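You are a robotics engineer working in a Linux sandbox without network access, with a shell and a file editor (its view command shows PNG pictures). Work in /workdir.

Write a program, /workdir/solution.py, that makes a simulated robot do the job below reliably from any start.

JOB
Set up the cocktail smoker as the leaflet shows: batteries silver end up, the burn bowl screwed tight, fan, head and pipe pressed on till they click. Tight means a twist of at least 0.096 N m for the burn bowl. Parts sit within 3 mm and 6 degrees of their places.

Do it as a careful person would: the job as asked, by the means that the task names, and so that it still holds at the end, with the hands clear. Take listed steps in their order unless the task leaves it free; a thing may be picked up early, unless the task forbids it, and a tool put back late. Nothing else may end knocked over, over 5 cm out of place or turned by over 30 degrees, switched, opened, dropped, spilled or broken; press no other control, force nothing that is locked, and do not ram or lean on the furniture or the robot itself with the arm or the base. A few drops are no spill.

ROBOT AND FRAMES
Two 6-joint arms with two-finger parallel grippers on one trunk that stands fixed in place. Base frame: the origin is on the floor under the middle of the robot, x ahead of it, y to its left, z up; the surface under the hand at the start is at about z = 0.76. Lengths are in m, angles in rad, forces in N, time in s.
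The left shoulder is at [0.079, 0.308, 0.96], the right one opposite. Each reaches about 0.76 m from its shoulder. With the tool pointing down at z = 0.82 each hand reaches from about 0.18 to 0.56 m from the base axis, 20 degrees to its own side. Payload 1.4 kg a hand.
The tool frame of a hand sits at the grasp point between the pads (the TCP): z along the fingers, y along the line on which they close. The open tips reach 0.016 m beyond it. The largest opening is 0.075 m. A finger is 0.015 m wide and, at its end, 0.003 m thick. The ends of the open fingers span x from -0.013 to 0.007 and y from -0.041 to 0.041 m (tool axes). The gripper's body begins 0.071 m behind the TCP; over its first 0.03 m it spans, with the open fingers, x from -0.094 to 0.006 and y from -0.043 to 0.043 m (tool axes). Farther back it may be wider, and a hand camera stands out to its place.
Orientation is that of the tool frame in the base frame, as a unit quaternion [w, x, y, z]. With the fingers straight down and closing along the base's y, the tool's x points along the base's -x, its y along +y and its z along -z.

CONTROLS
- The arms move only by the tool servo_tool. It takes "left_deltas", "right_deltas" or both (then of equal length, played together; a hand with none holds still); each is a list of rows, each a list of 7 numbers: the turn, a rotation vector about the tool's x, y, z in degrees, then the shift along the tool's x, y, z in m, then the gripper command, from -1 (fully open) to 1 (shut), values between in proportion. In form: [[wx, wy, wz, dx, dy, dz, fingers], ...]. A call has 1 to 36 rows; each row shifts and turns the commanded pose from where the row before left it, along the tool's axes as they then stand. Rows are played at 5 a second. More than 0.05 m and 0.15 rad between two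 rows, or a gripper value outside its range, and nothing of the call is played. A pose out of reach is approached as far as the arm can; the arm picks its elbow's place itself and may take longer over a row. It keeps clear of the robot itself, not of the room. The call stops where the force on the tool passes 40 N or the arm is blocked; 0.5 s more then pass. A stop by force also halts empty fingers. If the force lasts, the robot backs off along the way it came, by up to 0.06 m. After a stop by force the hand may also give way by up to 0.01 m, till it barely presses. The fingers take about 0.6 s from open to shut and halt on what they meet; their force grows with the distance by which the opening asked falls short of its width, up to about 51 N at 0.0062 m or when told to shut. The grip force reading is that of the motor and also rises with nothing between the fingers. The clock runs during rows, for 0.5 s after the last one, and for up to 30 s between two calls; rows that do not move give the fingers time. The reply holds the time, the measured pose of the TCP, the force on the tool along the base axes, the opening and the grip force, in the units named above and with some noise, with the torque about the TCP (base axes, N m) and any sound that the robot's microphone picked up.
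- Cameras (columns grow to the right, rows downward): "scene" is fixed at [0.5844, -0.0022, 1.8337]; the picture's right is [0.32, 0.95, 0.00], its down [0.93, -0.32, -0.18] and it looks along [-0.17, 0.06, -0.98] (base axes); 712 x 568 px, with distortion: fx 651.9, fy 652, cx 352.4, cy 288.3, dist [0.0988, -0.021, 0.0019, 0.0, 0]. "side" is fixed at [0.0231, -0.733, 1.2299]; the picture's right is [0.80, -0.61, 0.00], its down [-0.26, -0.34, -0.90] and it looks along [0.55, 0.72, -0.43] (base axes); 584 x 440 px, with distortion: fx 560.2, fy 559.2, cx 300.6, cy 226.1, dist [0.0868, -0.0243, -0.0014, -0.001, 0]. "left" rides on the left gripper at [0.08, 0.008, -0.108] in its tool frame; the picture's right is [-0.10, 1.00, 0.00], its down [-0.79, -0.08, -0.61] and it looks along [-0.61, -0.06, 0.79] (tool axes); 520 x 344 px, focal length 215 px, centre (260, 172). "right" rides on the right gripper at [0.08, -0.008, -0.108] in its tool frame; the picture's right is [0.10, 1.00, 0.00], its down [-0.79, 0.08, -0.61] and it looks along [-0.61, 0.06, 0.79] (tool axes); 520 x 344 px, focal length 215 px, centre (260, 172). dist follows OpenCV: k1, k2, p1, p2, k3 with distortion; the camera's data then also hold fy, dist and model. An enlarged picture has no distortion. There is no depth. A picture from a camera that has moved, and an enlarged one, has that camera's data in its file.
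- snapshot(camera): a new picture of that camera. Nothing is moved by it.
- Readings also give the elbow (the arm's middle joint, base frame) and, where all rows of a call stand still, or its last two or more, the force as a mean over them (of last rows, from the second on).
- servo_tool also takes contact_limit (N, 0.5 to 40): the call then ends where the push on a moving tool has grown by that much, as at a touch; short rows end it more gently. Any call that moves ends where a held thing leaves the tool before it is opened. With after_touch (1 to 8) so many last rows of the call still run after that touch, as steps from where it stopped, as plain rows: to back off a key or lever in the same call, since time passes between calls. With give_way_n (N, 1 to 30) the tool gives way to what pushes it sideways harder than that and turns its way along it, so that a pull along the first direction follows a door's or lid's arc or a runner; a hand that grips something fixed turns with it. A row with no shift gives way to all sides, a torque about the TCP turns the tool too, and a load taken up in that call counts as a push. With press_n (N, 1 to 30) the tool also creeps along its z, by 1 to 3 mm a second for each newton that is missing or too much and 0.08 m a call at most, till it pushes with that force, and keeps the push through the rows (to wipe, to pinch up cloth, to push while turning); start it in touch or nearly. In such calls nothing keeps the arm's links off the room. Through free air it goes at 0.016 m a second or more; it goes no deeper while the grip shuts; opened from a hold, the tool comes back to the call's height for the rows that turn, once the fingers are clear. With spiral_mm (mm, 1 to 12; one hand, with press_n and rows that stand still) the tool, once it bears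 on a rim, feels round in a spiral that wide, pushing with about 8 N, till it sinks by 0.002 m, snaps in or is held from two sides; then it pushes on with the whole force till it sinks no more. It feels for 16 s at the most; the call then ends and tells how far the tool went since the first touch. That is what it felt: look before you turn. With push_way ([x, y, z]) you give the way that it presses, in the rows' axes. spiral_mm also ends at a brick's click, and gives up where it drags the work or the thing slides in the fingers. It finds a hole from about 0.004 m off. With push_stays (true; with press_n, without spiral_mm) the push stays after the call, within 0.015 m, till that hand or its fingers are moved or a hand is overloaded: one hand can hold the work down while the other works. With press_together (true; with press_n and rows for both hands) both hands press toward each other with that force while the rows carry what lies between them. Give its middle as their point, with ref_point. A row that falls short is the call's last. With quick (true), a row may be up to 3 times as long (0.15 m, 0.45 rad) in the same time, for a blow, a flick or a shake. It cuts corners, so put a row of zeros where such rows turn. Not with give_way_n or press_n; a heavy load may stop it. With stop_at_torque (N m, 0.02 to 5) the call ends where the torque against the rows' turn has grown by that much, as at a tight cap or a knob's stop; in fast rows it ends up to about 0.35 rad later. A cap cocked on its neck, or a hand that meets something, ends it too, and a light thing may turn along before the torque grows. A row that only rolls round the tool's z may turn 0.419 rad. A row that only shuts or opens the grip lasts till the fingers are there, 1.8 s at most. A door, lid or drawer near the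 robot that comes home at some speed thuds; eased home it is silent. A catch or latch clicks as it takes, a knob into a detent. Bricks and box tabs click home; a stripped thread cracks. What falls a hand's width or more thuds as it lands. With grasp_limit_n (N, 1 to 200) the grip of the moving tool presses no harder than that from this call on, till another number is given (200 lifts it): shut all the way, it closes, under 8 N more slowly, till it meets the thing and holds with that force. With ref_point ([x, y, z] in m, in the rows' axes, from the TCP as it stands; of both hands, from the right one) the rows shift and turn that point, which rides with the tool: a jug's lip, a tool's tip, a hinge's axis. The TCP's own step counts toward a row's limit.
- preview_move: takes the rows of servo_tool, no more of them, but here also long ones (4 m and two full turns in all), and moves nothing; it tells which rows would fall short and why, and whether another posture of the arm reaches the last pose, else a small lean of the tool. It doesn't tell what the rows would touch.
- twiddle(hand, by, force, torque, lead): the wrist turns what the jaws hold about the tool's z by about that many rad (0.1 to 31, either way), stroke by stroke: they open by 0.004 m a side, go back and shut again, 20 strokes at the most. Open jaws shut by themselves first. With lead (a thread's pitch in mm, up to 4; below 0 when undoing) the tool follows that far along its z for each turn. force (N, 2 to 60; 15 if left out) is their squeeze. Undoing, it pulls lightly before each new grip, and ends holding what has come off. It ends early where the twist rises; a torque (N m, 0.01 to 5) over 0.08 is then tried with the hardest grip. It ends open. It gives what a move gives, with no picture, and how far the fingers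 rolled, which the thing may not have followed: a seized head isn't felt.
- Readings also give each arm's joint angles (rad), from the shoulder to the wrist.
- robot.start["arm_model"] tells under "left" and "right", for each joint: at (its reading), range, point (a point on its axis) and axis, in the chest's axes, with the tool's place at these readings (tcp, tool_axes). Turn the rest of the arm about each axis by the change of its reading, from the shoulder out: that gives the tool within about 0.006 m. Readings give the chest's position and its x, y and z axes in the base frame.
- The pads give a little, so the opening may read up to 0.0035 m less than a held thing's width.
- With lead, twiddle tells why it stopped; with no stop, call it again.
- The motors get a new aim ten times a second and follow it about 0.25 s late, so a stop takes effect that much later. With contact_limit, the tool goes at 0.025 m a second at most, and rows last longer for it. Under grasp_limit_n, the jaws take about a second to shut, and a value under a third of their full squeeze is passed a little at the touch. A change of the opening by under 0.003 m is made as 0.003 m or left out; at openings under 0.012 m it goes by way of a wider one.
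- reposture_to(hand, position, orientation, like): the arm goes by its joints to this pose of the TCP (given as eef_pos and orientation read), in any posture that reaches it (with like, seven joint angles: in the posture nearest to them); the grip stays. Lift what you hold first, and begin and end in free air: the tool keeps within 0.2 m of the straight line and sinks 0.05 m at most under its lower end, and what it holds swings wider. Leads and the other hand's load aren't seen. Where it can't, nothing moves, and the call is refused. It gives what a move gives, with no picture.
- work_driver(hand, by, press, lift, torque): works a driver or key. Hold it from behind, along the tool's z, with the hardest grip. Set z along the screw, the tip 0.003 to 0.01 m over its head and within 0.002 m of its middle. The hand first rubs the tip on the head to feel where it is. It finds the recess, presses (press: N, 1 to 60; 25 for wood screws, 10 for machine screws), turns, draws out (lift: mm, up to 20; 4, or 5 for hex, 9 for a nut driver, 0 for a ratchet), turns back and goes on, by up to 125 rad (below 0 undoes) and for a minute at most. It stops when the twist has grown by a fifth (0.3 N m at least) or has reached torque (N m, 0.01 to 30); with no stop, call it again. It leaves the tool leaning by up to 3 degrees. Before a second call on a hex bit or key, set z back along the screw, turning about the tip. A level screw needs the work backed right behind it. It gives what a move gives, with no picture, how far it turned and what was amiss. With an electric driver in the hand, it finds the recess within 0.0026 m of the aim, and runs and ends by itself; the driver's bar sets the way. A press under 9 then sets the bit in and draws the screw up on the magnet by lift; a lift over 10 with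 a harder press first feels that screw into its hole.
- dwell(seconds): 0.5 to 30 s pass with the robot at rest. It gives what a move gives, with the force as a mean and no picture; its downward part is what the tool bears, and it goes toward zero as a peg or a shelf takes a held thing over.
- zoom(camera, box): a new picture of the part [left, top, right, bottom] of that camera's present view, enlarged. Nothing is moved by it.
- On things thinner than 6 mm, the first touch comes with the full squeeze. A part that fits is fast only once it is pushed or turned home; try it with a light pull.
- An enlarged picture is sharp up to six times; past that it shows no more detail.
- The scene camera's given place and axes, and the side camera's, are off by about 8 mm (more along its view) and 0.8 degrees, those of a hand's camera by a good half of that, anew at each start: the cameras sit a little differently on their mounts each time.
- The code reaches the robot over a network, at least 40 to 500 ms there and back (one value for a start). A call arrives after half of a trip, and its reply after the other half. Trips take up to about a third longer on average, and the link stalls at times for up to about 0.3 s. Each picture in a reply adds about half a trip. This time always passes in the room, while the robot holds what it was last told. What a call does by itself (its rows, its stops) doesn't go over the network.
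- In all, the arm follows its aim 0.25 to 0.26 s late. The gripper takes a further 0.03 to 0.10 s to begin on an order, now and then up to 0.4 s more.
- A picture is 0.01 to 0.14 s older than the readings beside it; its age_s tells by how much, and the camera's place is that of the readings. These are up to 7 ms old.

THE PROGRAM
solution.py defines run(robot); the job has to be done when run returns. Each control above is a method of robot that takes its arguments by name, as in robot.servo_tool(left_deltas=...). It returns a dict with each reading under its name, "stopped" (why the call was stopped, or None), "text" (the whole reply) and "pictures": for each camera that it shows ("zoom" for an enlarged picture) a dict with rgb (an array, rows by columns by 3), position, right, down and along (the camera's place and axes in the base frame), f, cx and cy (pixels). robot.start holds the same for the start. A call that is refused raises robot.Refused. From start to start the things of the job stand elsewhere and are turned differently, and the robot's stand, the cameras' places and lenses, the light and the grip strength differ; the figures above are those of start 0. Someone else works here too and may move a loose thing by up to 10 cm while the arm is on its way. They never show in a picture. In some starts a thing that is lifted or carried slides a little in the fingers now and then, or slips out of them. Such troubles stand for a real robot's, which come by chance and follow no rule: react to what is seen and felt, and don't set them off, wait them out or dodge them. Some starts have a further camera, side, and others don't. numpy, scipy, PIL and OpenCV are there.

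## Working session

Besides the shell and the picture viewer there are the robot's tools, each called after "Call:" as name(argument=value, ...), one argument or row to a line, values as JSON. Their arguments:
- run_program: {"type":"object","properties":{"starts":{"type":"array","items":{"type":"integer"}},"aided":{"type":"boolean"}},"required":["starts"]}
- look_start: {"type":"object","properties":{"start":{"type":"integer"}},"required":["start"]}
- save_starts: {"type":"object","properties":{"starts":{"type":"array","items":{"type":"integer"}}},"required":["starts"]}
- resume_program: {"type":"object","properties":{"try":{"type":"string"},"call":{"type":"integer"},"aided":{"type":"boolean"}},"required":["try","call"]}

Start 0 reads:
t: 0.0
left_eef_pos: [0.2923, 0.4162, 0.9868]
left_orientation: [-0.003, -0.001, 1.0, 0.006]
left_force: [-0.6, 0.4, 0.1]
left_moment: [0.01, 0.01, 0.01]
left_grip_width: 0.075
left_grip_force: 0.1
left_joint angles: [-0.391, 0.105, 0.0, 1.688, 1.349, 1.585, -0.389]
left_elbow: [0.1041, 0.3179, 1.223]
right_eef_pos: [0.319, -0.2307, 0.9889]
right_orientation: [-0.002, 0.001, 1.0, 0.003]
right_force: [0.2, -0.2, 0.3]
right_moment: [0.0, 0.03, 0.03]
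right_grip_width: 0.075
right_grip_force: 0.1
right_joint angles: [0.22, 0.148, 0.0, 1.63, 1.365, 1.564, 0.223]
right_elbow: [0.1178, -0.287, 1.2211]
chest position: [-0.0001, -0.0001, 0.96]
chest axes: [[1.0, 0.0, 0.0], [0.0, 1.0, 0.0], [0.0, 0.0, 1.0]]
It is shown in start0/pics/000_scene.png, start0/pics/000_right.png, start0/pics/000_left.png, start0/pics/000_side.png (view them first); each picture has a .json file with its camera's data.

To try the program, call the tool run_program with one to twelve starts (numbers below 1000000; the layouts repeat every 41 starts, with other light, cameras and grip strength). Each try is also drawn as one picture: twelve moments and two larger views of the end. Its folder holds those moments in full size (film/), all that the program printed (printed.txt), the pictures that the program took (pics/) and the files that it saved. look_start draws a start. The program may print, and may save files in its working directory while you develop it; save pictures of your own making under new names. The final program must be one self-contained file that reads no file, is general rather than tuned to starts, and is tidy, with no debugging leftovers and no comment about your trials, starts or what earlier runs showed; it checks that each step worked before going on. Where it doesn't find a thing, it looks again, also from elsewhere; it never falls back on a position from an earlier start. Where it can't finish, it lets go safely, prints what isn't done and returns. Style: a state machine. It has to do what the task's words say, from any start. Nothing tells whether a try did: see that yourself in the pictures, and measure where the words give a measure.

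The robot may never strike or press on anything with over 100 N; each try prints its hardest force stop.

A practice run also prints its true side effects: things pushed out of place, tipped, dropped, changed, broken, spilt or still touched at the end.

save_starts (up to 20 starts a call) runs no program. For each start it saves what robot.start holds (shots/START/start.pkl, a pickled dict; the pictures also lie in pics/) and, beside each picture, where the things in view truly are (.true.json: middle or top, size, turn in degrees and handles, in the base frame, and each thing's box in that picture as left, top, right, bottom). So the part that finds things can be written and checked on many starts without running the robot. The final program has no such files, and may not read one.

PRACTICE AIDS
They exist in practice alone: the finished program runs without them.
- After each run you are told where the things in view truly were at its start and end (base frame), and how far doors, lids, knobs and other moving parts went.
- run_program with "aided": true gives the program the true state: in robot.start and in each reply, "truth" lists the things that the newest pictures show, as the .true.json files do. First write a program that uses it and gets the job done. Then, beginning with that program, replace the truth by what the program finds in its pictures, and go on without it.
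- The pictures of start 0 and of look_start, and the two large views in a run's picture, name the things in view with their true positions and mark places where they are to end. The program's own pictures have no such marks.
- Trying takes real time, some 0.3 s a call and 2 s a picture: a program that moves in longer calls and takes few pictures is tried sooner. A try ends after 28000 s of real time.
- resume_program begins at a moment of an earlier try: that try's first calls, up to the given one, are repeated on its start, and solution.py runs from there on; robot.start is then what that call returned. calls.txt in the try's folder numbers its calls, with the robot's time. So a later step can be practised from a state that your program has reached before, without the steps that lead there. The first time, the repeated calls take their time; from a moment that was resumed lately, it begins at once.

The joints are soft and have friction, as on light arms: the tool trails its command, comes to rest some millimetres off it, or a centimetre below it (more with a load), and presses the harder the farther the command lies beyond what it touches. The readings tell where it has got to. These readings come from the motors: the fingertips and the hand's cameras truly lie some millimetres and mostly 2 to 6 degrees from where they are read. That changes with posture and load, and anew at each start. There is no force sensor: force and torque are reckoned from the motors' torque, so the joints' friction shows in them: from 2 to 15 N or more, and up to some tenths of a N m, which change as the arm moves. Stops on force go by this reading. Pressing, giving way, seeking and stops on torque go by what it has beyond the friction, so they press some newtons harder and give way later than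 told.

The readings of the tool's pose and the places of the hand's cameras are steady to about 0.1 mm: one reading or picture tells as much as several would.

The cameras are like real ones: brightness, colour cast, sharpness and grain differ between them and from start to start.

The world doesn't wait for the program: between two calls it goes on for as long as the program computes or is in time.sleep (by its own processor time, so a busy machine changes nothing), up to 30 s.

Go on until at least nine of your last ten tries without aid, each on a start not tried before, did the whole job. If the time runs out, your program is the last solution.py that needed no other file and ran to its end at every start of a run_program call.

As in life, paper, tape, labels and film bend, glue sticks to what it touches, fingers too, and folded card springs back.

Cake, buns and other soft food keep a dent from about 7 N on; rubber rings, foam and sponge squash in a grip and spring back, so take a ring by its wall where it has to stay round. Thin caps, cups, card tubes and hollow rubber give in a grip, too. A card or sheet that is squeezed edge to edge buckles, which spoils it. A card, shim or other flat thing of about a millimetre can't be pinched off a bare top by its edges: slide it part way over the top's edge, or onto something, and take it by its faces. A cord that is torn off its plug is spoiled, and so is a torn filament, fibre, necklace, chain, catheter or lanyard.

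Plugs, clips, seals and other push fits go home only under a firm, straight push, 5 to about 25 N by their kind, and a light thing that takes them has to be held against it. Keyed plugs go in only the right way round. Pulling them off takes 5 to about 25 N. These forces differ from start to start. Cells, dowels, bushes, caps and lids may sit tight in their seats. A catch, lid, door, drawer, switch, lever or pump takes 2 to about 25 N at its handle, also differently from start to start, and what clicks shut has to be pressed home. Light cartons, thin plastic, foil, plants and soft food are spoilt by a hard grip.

```bash
cd /workdir; ls -laR . | head -50; cat start0/pics/*.json; nproc; python3 -V
```

```text
.:
total 16
drwxr-xr-x  4 agent agent 4096 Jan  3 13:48 .
drwxr-xr-x 22 root  root  4096 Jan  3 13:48 ..
drwxr-xr-x  2 agent agent 4096 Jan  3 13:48 pics
drwxr-xr-x  3 agent agent 4096 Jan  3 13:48 start0

./pics:
total 8
drwxr-xr-x 2 agent agent 4096 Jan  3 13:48 .
drwxr-xr-x 4 agent agent 4096 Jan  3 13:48 ..

./start0:
total 12
drwxr-xr-x 3 agent agent 4096 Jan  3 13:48 .
drwxr-xr-x 4 agent agent 4096 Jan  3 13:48 ..
drwxr-xr-x 2 agent agent 4096 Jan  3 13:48 pics

./start0/pics:
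total 1576
drwxr-xr-x 2 agent agent   4096 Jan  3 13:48 .
drwxr-xr-x 3 agent agent   4096 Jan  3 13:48 ..
-rw-r--r-- 1 agent agent    198 Jan  1  1970 000_left.json
-rw-r--r-- 1 agent agent 243448 Jan  1  1970 000_left.png
-rw-r--r-- 1 agent agent    199 Jan  1  1970 000_right.json
-rw-r--r-- 1 agent agent 307563 Jan  1  1970 000_right.png
-rw-r--r-- 1 agent agent    272 Jan  1  1970 000_scene.json
-rw-r--r-- 1 agent agent 621422 Jan  1  1970 000_scene.png
-rw-r--r-- 1 agent agent    274 Jan  1  1970 000_side.json
-rw-r--r-- 1 agent agent 409505 Jan  1  1970 000_side.png
{"position": [0.2136, 0.4218, 1.0952], "right": [0.0966, 0.9952, 0.0125], "down": [0.7906, -0.0844, 0.6066], "along": [0.6047, -0.0488, -0.795], "f": 215.4, "cx": 260.0, "cy": 172.0, "age_s": 0.092}{"position": [0.2408, -0.2399, 1.0976], "right": [-0.0951, 0.9954, 0.0081], "down": [0.7896, 0.0706, 0.6096], "along": [0.6062, 0.0644, -0.7927], "f": 215.4, "cx": 260.0, "cy": 172.0, "age_s": 0.105}{"position": [0.5844, -0.0022, 1.8337], "right": [0.3225, 0.9466, 0.0], "down": [0.9316, -0.3174, -0.1769], "along": [-0.1675, 0.0571, -0.9842], "f": 651.9, "cx": 352.4, "cy": 288.3, "fy": 652.0, "dist": [0.0988, -0.021, 0.0019, 0.0, 0], "model": "radial", "age_s": 0.087}{"position": [0.0231, -0.733, 1.2299], "right": [0.7962, -0.6051, 0.0], "down": [-0.26, -0.3421, -0.903], "along": [0.5464, 0.7189, -0.4297], "f": 560.2, "cx": 300.6, "cy": 226.1, "fy": 559.2, "dist": [0.0868, -0.0243, -0.0014, -0.001, 0], "model": "radial", "age_s": 0.106}2
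Python 3.13.15
```

View /workdir/start0/pics/000_scene.png

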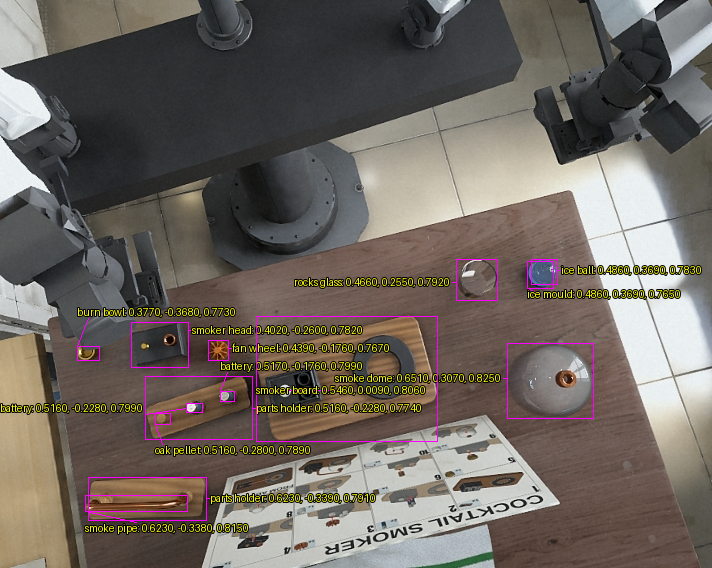

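View /workdir/start0/pics/000_right.png

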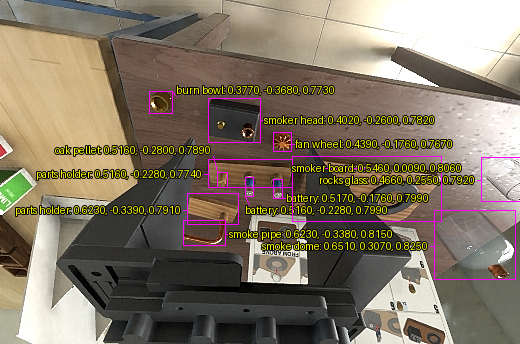

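View /workdir/start0/pics/000_left.png

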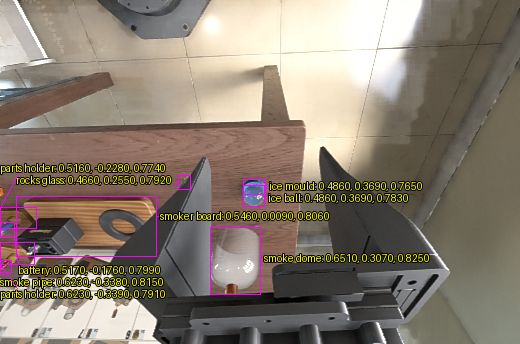

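View /workdir/start0/pics/000_side.png

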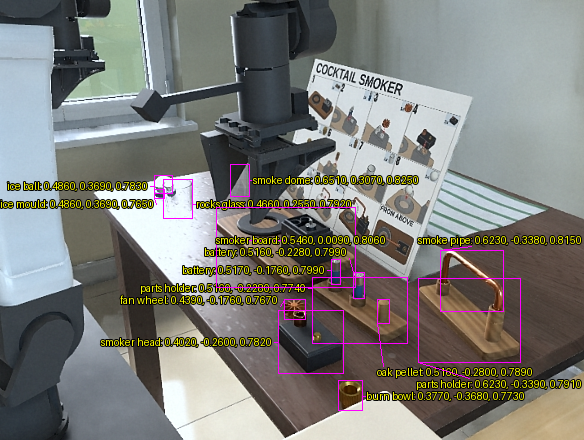

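```bash
cd /workdir; cat > solution.py <<'E'
import numpy as np
from PIL import Image
def run(robot):
    s=robot.start
    print({k:(v if k not in('pictures',) else list(v)) for k,v in s.items()})
    for cam,box in [('scene',[190,400,400,568]),('scene',[360,400,570,568]),('scene',[250,310,450,460]),('scene',[60,300,260,450]),('scene',[70,450,230,560]),('scene',[440,240,600,430]),
                    ('side',[290,50,400,140]),('side',[370,60,480,160]),('side',[280,120,390,220]),('side',[350,140,460,230]),('side',[340,190,450,290]),('side',[210,190,350,290]),('side',[270,250,410,420]),('side',[410,240,530,370])]:
        r=robot.zoom(camera=cam,box=box)
        print(r['text'])
E
```

```text
(no output)
```

Call:
run_program(
  starts=[0],
  aided=true,
)

```text
start 0: the program ran to its end; ended at 3 s after 14 calls; force stops 0; side effects: none; picture: runs/001_start0/film.png
truly, at the start (base frame, m): battery middle [0.517, -0.176, 0.799], turned -90.0 degrees; battery middle [0.516, -0.228, 0.799], turned -90.0 degrees; oak pellet middle [0.516, -0.28, 0.789], turned -90.0 degrees; rocks glass middle [0.466, 0.255, 0.792], turned -93.0 degrees; ice ball middle [0.486, 0.369, 0.783], turned -103.0 degrees; smoke dome middle [0.651, 0.307, 0.825], turned -105.0 degrees; fan wheel middle [0.439, -0.176, 0.767], turned -88.0 degrees; smoker head middle [0.402, -0.26, 0.782], turned -96.0 degrees; burn bowl middle [0.377, -0.368, 0.773], turned -105.0 degrees; smoke pipe middle [0.623, -0.338, 0.815], turned 72.0 degrees; parts holder middle [0.516, -0.228, 0.774], turned -90.0 degrees; ice mould middle [0.486, 0.369, 0.765], turned -103.0 degrees; smoker board middle [0.546, 0.009, 0.806], turned -94.0 degrees; parts holder middle [0.623, -0.339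, 0.791], turned -108.0 degrees
truly, at the end (base frame, m): battery middle [0.517, -0.176, 0.799], turned -90.0 degrees; battery middle [0.516, -0.228, 0.799], turned -90.0 degrees; oak pellet middle [0.516, -0.28, 0.789], turned -90.0 degrees; rocks glass middle [0.466, 0.255, 0.792], turned -93.0 degrees; ice ball middle [0.486, 0.369, 0.783], turned -103.0 degrees; smoke dome middle [0.651, 0.307, 0.825], turned -105.0 degrees; fan wheel middle [0.439, -0.176, 0.767], turned -88.0 degrees; smoker head middle [0.402, -0.26, 0.782], turned -96.0 degrees; burn bowl middle [0.377, -0.368, 0.773], turned -105.0 degrees; smoke pipe middle [0.623, -0.338, 0.815], turned 72.0 degrees; parts holder middle [0.516, -0.228, 0.774], turned -90.0 degrees; ice mould middle [0.486, 0.369, 0.765], turned -103.0 degrees; smoker board middle [0.546, 0.009, 0.806], turned -94.0 degrees; parts holder middle [0.623, -0.339, 0.791], turned -108.0 degrees
board', 'centre': [0.546, 0.009, 0.806], 'size': [0.27, 0.144, 0.092], 'yaw': -94.0, 'tilt': 0, 'foot_top_z': [0.76, 0.852]}, {'name': 'parts holder', 'centre': [0.623, -0.339, 0.791], 'size': [0.172, 0.056, 0.062], 'yaw': -108.0, 'tilt': 0, 'foot_top_z': [0.76, 0.822]}], 'pictures': ['scene', 'right', 'left', 'side'], 'arm_model': {'left': {'at': [-0.39078, 0.10542, 0.0, 1.68773, 1.34896, 1.58424, -0.38921], 'range': [[-2.58309, 3.01942], [-1.53589, 2.05949], [0.0, 0.0], [0.03491, 3.05433], [-1.53589, 1.53589], [0.03491, 3.10669], [-2.05949, 2.05949]], 'point': [[0.06, 0.3, -0.0409], [0.0785, 0.3076, 0.0], [0.0785, 0.3076, 0.0], [0.1042, 0.3182, 0.2625], [0.3373, 0.4143, 0.267], [0.3738, 0.4293, 0.193], [0.3371, 0.4147, 0.1577]], 'axis': [[0.0, 0.0, -1.0], [-0.381, 0.9246, 0.0], [0.0, 0.0, 0.0], [-0.381, 0.9246, 0.0], [-0.381, 0.9246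, 0.0], [0.9246, 0.381, -0.0004], [0.0055, -0.0123, 0.9999]], 'slides': [False, False, False, False, False, False, False], 'tcp': [0.2924, 0.4162, 0.027], 'tool_axes': [[-1.0, -0.0016, 0.0055], [-0.0016, 0.9999, 0.0123], [-0.0055, 0.0123, -0.9999]]}, 'right': {'at': [0.22078, 0.14888, 0.0, 1.63049, 1.36415, 1.56329, 0.22253], 'range': [[-2.58309, 3.01942], [-1.53589, 2.05949], [0.0, 0.0], [0.03491, 3.05433], [-1.53589, 1.53589], [0.03491, 3.10669], [-2.05949, 2.05949]], 'point': [[0.06, -0.3, -0.0409], [0.0795, -0.2956, 0.0], [0.0795, -0.2956, 0.0], [0.1177, -0.287, 0.2611], [0.3637, -0.2318, 0.269], [0.4021, -0.2232, 0.1949], [0.3635, -0.2316, 0.1597]], 'axis': [[0.0, 0.0, 1.0], [-0.219, 0.9757, 0.0], [0.0, 0.0, 0.0], [-0.219, 0.9757, 0.0], [-0.219, 0.9757, 0.0], [-0.9757, -0.219, 0.002], [-0.0036, 0.0068, -1.0]], 'slides': [False, False, False, False, False, False, False], 'tcp': [0.319, -0.2306, 0.0289], 'tool_axes': [[-1.0, 0.0018, 0.0036], [0.0019, 1.0, 0.0068], [-0.0036, 0.0068, -1.0]]}}}
3.42 times; it has an f, cx and cy of its own
3.44 times; it has an f, cx and cy of its own
3.57 times; it has an f, cx and cy of its own
3.64 times; it has an f, cx and cy of its own
4.56 times; it has an f, cx and cy of its own
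3.02 times; it has an f, cx and cy of its own
4.97 times; it has an f, cx and cy of its own
4.46 times; it has an f, cx and cy of its own
4.44 times; it has an f, cx and cy of its own
4.92 times; it has an f, cx and cy of its own
4.43 times; it has an f, cx and cy of its own
4.18 times; it has an f, cx and cy of its own
2.63 times; it has an f, cx and cy of its own
3.43 times; it has an f, cx and cy of its own
```

Call:
save_starts(
  starts=[0,1,2,3,4,5,6,7,8,9,10,11],
)

```text
shots/0: start.pkl, pics/000_scene.true.json, pics/000_right.true.json, pics/000_left.true.json, pics/000_side.true.json
shots/1: start.pkl, pics/000_scene.true.json, pics/000_right.true.json, pics/000_left.true.json, pics/000_side.true.json
shots/2: start.pkl, pics/000_scene.true.json, pics/000_right.true.json, pics/000_left.true.json, pics/000_side.true.json
shots/3: start.pkl, pics/000_scene.true.json, pics/000_right.true.json, pics/000_left.true.json, pics/000_side.true.json
shots/4: start.pkl, pics/000_scene.true.json, pics/000_right.true.json, pics/000_left.true.json, pics/000_side.true.json
shots/5: start.pkl, pics/000_scene.true.json, pics/000_right.true.json, pics/000_left.true.json, pics/000_side.true.json
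shots/6: start.pkl, pics/000_scene.true.json, pics/000_right.true.json, pics/000_left.true.json, pics/000_side.true.json
shots/7: start.pkl, pics/000_scene.true.json, pics/000_right.true.json, pics/000_left.true.json, pics/000_side.true.json
shots/8: start.pkl, pics/000_scene.true.json, pics/000_right.true.json, pics/000_left.true.json, pics/000_side.true.json
shots/9: start.pkl, pics/000_scene.true.json, pics/000_right.true.json, pics/000_left.true.json, pics/000_side.true.json
shots/10: start.pkl, pics/000_scene.true.json, pics/000_right.true.json, pics/000_left.true.json, pics/000_side.true.json
shots/11: start.pkl, pics/000_scene.true.json, pics/000_right.true.json, pics/000_left.true.json, pics/000_side.true.json
```

```bash
cd /workdir; ls -R runs/001_start0; head -c 5000 runs/001_start0/printed.txt; echo; cat shots/0/pics/000_scene.true.json; ls -R shots/1
```

```text
runs/001_start0:
calls.txt
film
film.png
pics
printed.txt
solution.py

runs/001_start0/film:
00_0s.png
01_0s.png
02_0s.png
03_0s.png
04_0s.png
05_0s.png
06_3s.png
07_3s.png
08_3s.png
09_3s.png
10_3s.png
11_3s.png

runs/001_start0/pics:
000_left.json
000_left.png
000_right.json
000_right.png
000_scene.json
000_scene.png
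000_side.json
000_side.png
001_zoom.json
001_zoom.png
002_zoom.json
002_zoom.png
003_zoom.json
003_zoom.png
004_zoom.json
004_zoom.png
005_zoom.json
005_zoom.png
006_zoom.json
006_zoom.png
007_zoom.json
007_zoom.png
008_zoom.json
008_zoom.png
009_zoom.json
009_zoom.png
010_zoom.json
010_zoom.png
011_zoom.json
011_zoom.png
012_zoom.json
012_zoom.png
013_zoom.json
013_zoom.png
014_zoom.json
014_zoom.png
{'stopped': None, 'text': 't: 0.0\nleft_eef_pos: [0.2923, 0.4162, 0.9868]\nleft_orientation: [-0.003, -0.001, 1.0, 0.006]\nleft_force: [-0.6, 0.4, 0.1]\nleft_moment: [0.01, 0.01, 0.01]\nleft_grip_width: 0.075\nleft_grip_force: 0.1\nleft_joint angles: [-0.391, 0.105, 0.0, 1.688, 1.349, 1.585, -0.389]\nleft_elbow: [0.1041, 0.3179, 1.223]\nright_eef_pos: [0.319, -0.2307, 0.9889]\nright_orientation: [-0.002, 0.001, 1.0, 0.003]\nright_force: [0.2, -0.2, 0.3]\nright_moment: [0.0, 0.03, 0.03]\nright_grip_width: 0.075\nright_grip_force: 0.1\nright_joint angles: [0.22, 0.148, 0.0, 1.63, 1.365, 1.564, 0.223]\nright_elbow: [0.1178, -0.287, 1.2211]\nchest position: [-0.0001, -0.0001, 0.96]\nchest axes: [[1.0, 0.0, 0.0], [0.0, 1.0, 0.0], [0.0, 0.0, 1.0]]', 't': 0.0, 'left_eef_pos': [0.2923, 0.4162, 0.9868], 'left_orientation': [-0.003, -0.001, 1.0, 0.006], 'left_force': [-0.6, 0.4, 0.1], 'left_moment': [0.01, 0.01, 0.01], 'left_grip_width': 0.075, 'left_grip_force': 0.1, 'left_joint angles': [-0.391, 0.105, 0.0, 1.688, 1.349, 1.585, -0.389], 'left_elbow': [0.1041, 0.3179, 1.223], 'right_eef_pos': [0.319, -0.2307, 0.9889], 'right_orientation': [-0.002, 0.001, 1.0, 0.003], 'right_force': [0.2, -0.2, 0.3], 'right_moment': [0.0, 0.03, 0.03], 'right_grip_width': 0.075, 'right_grip_force': 0.1, 'right_joint angles': [0.22, 0.148, 0.0, 1.63, 1.365, 1.564, 0.223], 'right_elbow': [0.1178, -0.287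, 1.2211], 'chest position': [-0.0001, -0.0001, 0.96], 'chest axes': [[1.0, 0.0, 0.0], [0.0, 1.0, 0.0], [0.0, 0.0, 1.0]], 'truth': [{'name': 'battery', 'centre': [0.517, -0.176, 0.799], 'size': [0.014, 0.014, 0.05], 'yaw': -90.0, 'tilt': 0, 'foot_top_z': [0.774, 0.824]}, {'name': 'battery', 'centre': [0.516, -0.228, 0.799], 'size': [0.014, 0.014, 0.05], 'yaw': -90.0, 'tilt': 0, 'foot_top_z': [0.774, 0.824]}, {'name': 'oak pellet', 'centre': [0.516, -0.28, 0.789], 'size': [0.015, 0.015, 0.03], 'yaw': -90.0, 'tilt': 0, 'foot_top_z': [0.774, 0.804]}, {'name': 'rocks glass', 'centre': [0.466, 0.255, 0.792], 'size': [0.058, 0.058, 0.064], 'yaw': -93.0, 'tilt': 0, 'foot_top_z': [0.76, 0.824]}, {'name': 'ice ball', 'centre': [0.486, 0.369, 0.783], 'size': [0.04, 0.04, 0.04], 'yaw': -103.0, 'tilt': 0, 'foot_top_z': [0.763, 0.803]}, {'name': 'smoke dome', 'centre': [0.651, 0.307, 0.825], 'size': [0.11, 0.11, 0.13], 'yaw': -105.0, 'tilt': 0, 'foot_top_z': [0.76, 0.89]}, {'name': 'fan wheel', 'centre': [0.439, -0.176, 0.767], 'size': [0.032, 0.032, 0.014], 'yaw': -88.0, 'tilt': 0, 'foot_top_z': [0.76, 0.774]}, {'name': 'smoker head', 'centre': [0.402, -0.26, 0.782], 'size': [0.076, 0.054, 0.045], 'yaw': -96.0, 'tilt': 0, 'foot_top_z': [0.76, 0.805]}, {'name': 'burn bowl', 'centre': [0.377, -0.368, 0.773], 'size': [0.027, 0.027, 0.026], 'yaw': -105.0, 'tilt': 0, 'foot_top_z': [0.76, 0.786]}, {'name': 'smoke pipe', 'centre': [0.623, -0.338, 0.815], 'size': [0.132, 0.01, 0.083], 'yaw': 72.0, 'tilt': 0, 'foot_top_z': [0.774, 0.857]}, {'name': 'parts holder', 'centre': [0.516, -0.228, 0.774], 'size': [0.16, 0.052, 0.028], 'yaw': -90.0, 'tilt': 0, 'foot_top_z': [0.76, 0.788]}, {'name': 'ice mould', 'centre': [0.486, 0.369, 0.765], 'size': [0.044, 0.044, 0.01], 'yaw': -103.0, 'tilt': 0, 'foot_top_z':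 [0.76, 0.77]}, {'name': 'smoker board', 'centre': [0.546, 0.009, 0.806], 'size': [0.27, 0.144, 0.092], 'yaw': -94.0, 'tilt': 0, 'foot_top_z': [0.76, 0.852]}, {'name': 'parts holder', 'centre': [0.623, -0.339, 0.791], 'size': [0.172, 0.056, 0.062], 'yaw': -108.0, 'tilt': 0, 'foot_top_z': [0.76, 0.822]}], 'pictures': ['scene', 'right', 'left', 'side'], 'arm_model': {'left': {'at': [-0.39078, 0.10542, 0.0, 1.68773, 1.34896, 1.58424, -0.38921], 'range': [[-2.58309, 3.01942], [-1.53589, 2.05949], [0.0, 0.0], [0.03491, 3.05433], [-1.53589, 1.53589], [0.03491, 3.10669], [-2.05949, 2.05949]], 'point': [[0.06, 0.3, -0.0409], [0.0785, 0.3076, 0.0], [0.0785, 0.3076, 0.0], [0.1042, 0.3182, 0.2625], [0.3373, 0.4143, 0.267], [0.3738, 0.4293, 0.193], [0.3371, 0.4147, 0.1577]], 'axis': [[0.0, 0.0, -1.0], [-0.381, 0.9246, 0.0], [0.0, 0.0, 0.0], [-0.381, 0.9246, 0.0], [-0.381, 0.9246, 0.0], [0.9246, 0.381, -0.0004], [0.0055, -0.0123, 0.9999]], 'slides': [False, False, False, False, False, False, False], 'tcp': [0.2924, 0.4162, 0.027], 'tool_axes': [[-1.0, -0.0016, 0.0055], [-0.0016, 0.9999, 0.0123], [-0.0055, 0.0123, -0.9999]]}, 'right': {'at': [0.22078, 0.14888, 0.0, 1.63049, 1.36415, 1.56329, 0.22253], 'range': [[-2.58309, 3.01942], [-1.53589, 2.05949], [0.0, 0.0], [0.03491, 3.05433], [-1.53589, 1.53589], [0.03491, 3.10669], [-2.05949, 2.05949]], 'point': [[0.06, -0.3, -0.0409], [0.0795, -0.2956, 0.0], [0.0795, -0.2956, 0.0], [0.1177, -0.287, 0.2611], [0.3637, -0.2318, 0.269], [0.4021, -0.2232, 0.1949], [0.3635, -0.2316, 0.1597]], 'axis': [[0.0, 0.0, 1.0], [-0.219, 0.9757, 0.0], [0.0, 0.0, 0.0], [-0.219, 0.9757, 0.0], [-0.219, 0.9757, 0.0], [-0.9757, -0.219, 0.002], [-0.0036, 0.0068, -1.0]], 'slides': [False, False, False, False, False, False, False], 'tcp': [0.319, -0.2306, 
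{"time_s": 0.0, "things": [{"name": "battery", "centre": [0.517, -0.176, 0.799], "size": [0.014, 0.014, 0.05], "yaw": -90.0, "tilt": 0, "foot_top_z": [0.774, 0.824], "box": [220, 391, 234, 401]}, {"name": "battery", "centre": [0.516, -0.228, 0.799], "size": [0.014, 0.014, 0.05], "yaw": -90.0, "tilt": 0, "foot_top_z": [0.774, 0.824], "box": [186, 403, 202, 412]}, {"name": "oak pellet", "centre": [0.516, -0.28, 0.789], "size": [0.015, 0.015, 0.03], "yaw": -90.0, "tilt": 0, "foot_top_z": [0.774, 0.804], "box": [155, 413, 170, 424]}, {"name": "rocks glass", "centre": [0.466, 0.255, 0.792], "size": [0.058, 0.058, 0.064], "yaw": -93.0, "tilt": 0, "foot_top_z": [0.76, 0.824], "box": [456, 259, 497, 300]}, {"name": "ice ball", "centre": [0.486, 0.369, 0.783], "size": [0.04, 0.04, 0.04], "yaw": -103.0, "tilt": 0, "foot_top_z": [0.763, 0.803], "box": [531, 259, 557, 284]}, {"name": "smoke dome", "centre": [0.651, 0.307, 0.825], "size": [0.11, 0.11, 0.13], "yaw": -105.0, "tilt": 0, "foot_top_z": [0.76, 0.89], "box": [507, 343, 593, 418]}, {"name": "fan wheel", "centre": [0.439, -0.176, 0.767], "size": [0.032, 0.032, 0.014], "yaw": -88.0, "tilt": 0, "foot_top_z": [0.76, 0.774], "box": [208, 340, 228, 360]}, {"name": "smoker head", "centre": [0.402, -0.26, 0.782], "size": [0.076, 0.054, 0.045], "yaw": -96.0, "tilt": 0, "foot_top_z": [0.76, 0.805], "box": [131, 322, 188, 367]}, {"name": "burn bowl", "centre": [0.377, -0.368, 0.773], "size": [0.027, 0.027, 0.026], "yaw": -105.0, "tilt": 0, "foot_top_z": [0.76, 0.786], "box": [77, 346, 99, 360]}, {"name": "smoke pipe", "centre": [0.623, -0.338, 0.815], "size": [0.132, 0.01, 0.083], "yaw": 72.0, "tilt": 0, "foot_top_z": [0.774, 0.857], "box": [85, 495, 187, 511]}, {"name": "parts holder", "centre": [0.516, -0.228, 0.774], "size": [0.16,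 0.052, 0.028], "yaw": -90.0, "tilt": 0, "foot_top_z": [0.76, 0.788], "box": [145, 376, 252, 439]}, {"name": "ice mould", "centre": [0.486, 0.369, 0.765], "size": [0.044, 0.044, 0.01], "yaw": -103.0, "tilt": 0, "foot_top_z": [0.76, 0.77], "box": [527, 261, 553, 288]}, {"name": "smoker board", "centre": [0.546, 0.009, 0.806], "size": [0.27, 0.144, 0.092], "yaw": -94.0, "tilt": 0, "foot_top_z": [0.76, 0.852], "box": [256, 316, 437, 441]}, {"name": "parts holder", "centre": [0.623, -0.339, 0.791], "size": [0.172, 0.056, 0.062], "yaw": -108.0, "tilt": 0, "foot_top_z": [0.76, 0.822], "box": [88, 477, 206, 520]}]}shots/1:
pics
start.pkl

shots/1/pics:
000_left.json
000_left.png
000_left.true.json
000_right.json
000_right.png
000_right.true.json
000_scene.json
000_scene.png
000_scene.true.json
000_side.json
000_side.png
000_side.true.json
```

```bash
cd /workdir; mkdir -p tools tmp; cat > tools/mont.py <<'E'
import sys
from PIL import Image, ImageDraw
def mont(files,out,cols=2,w=None,label=True):
    ims=[Image.open(f).convert('RGB') if isinstance(f,str) else Image.fromarray(f) for f in files]
    if w: ims=[i.resize((w,int(i.height*w/i.width)),Image.LANCZOS) for i in ims]
    W=max(i.width for i in ims);H=max(i.height for i in ims)
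    rows=(len(ims)+cols-1)//cols
    M=Image.new('RGB',(W*cols,H*rows))
    for k,i in enumerate(ims):
        M.paste(i,((k%cols)*W,(k//cols)*H))
        if label and isinstance(files[k],str):
            ImageDraw.Draw(M).text(((k%cols)*W+3,(k//cols)*H+3),'/'.join(files[k].split('/')[-3::2]),fill=(255,255,0))
    M.save(out)
if __name__=='__main__':
    mont(sys.argv[4:],sys.argv[1],int(sys.argv[2]),int(sys.argv[3]) or None)
E
P=runs/001_start0/pics; python3 tools/mont.py tmp/a.png 2 0 $P/001_zoom.png $P/002_zoom.png $P/003_zoom.png $P/004_zoom.png; python3 tools/mont.py tmp/b.png 3 0 $P/00[7-9]_zoom.png $P/01[0-2]_zoom.png;  python3 tools/mont.py tmp/c.png 2 0 $P/00[5-6]_zoom.png $P/01[3-4]_zoom.png; python3 tools/mont.py tmp/d.png 3 640 shots/{1,2,3,4,5,6}/pics/000_scene.png
```

```text
(no output)
```

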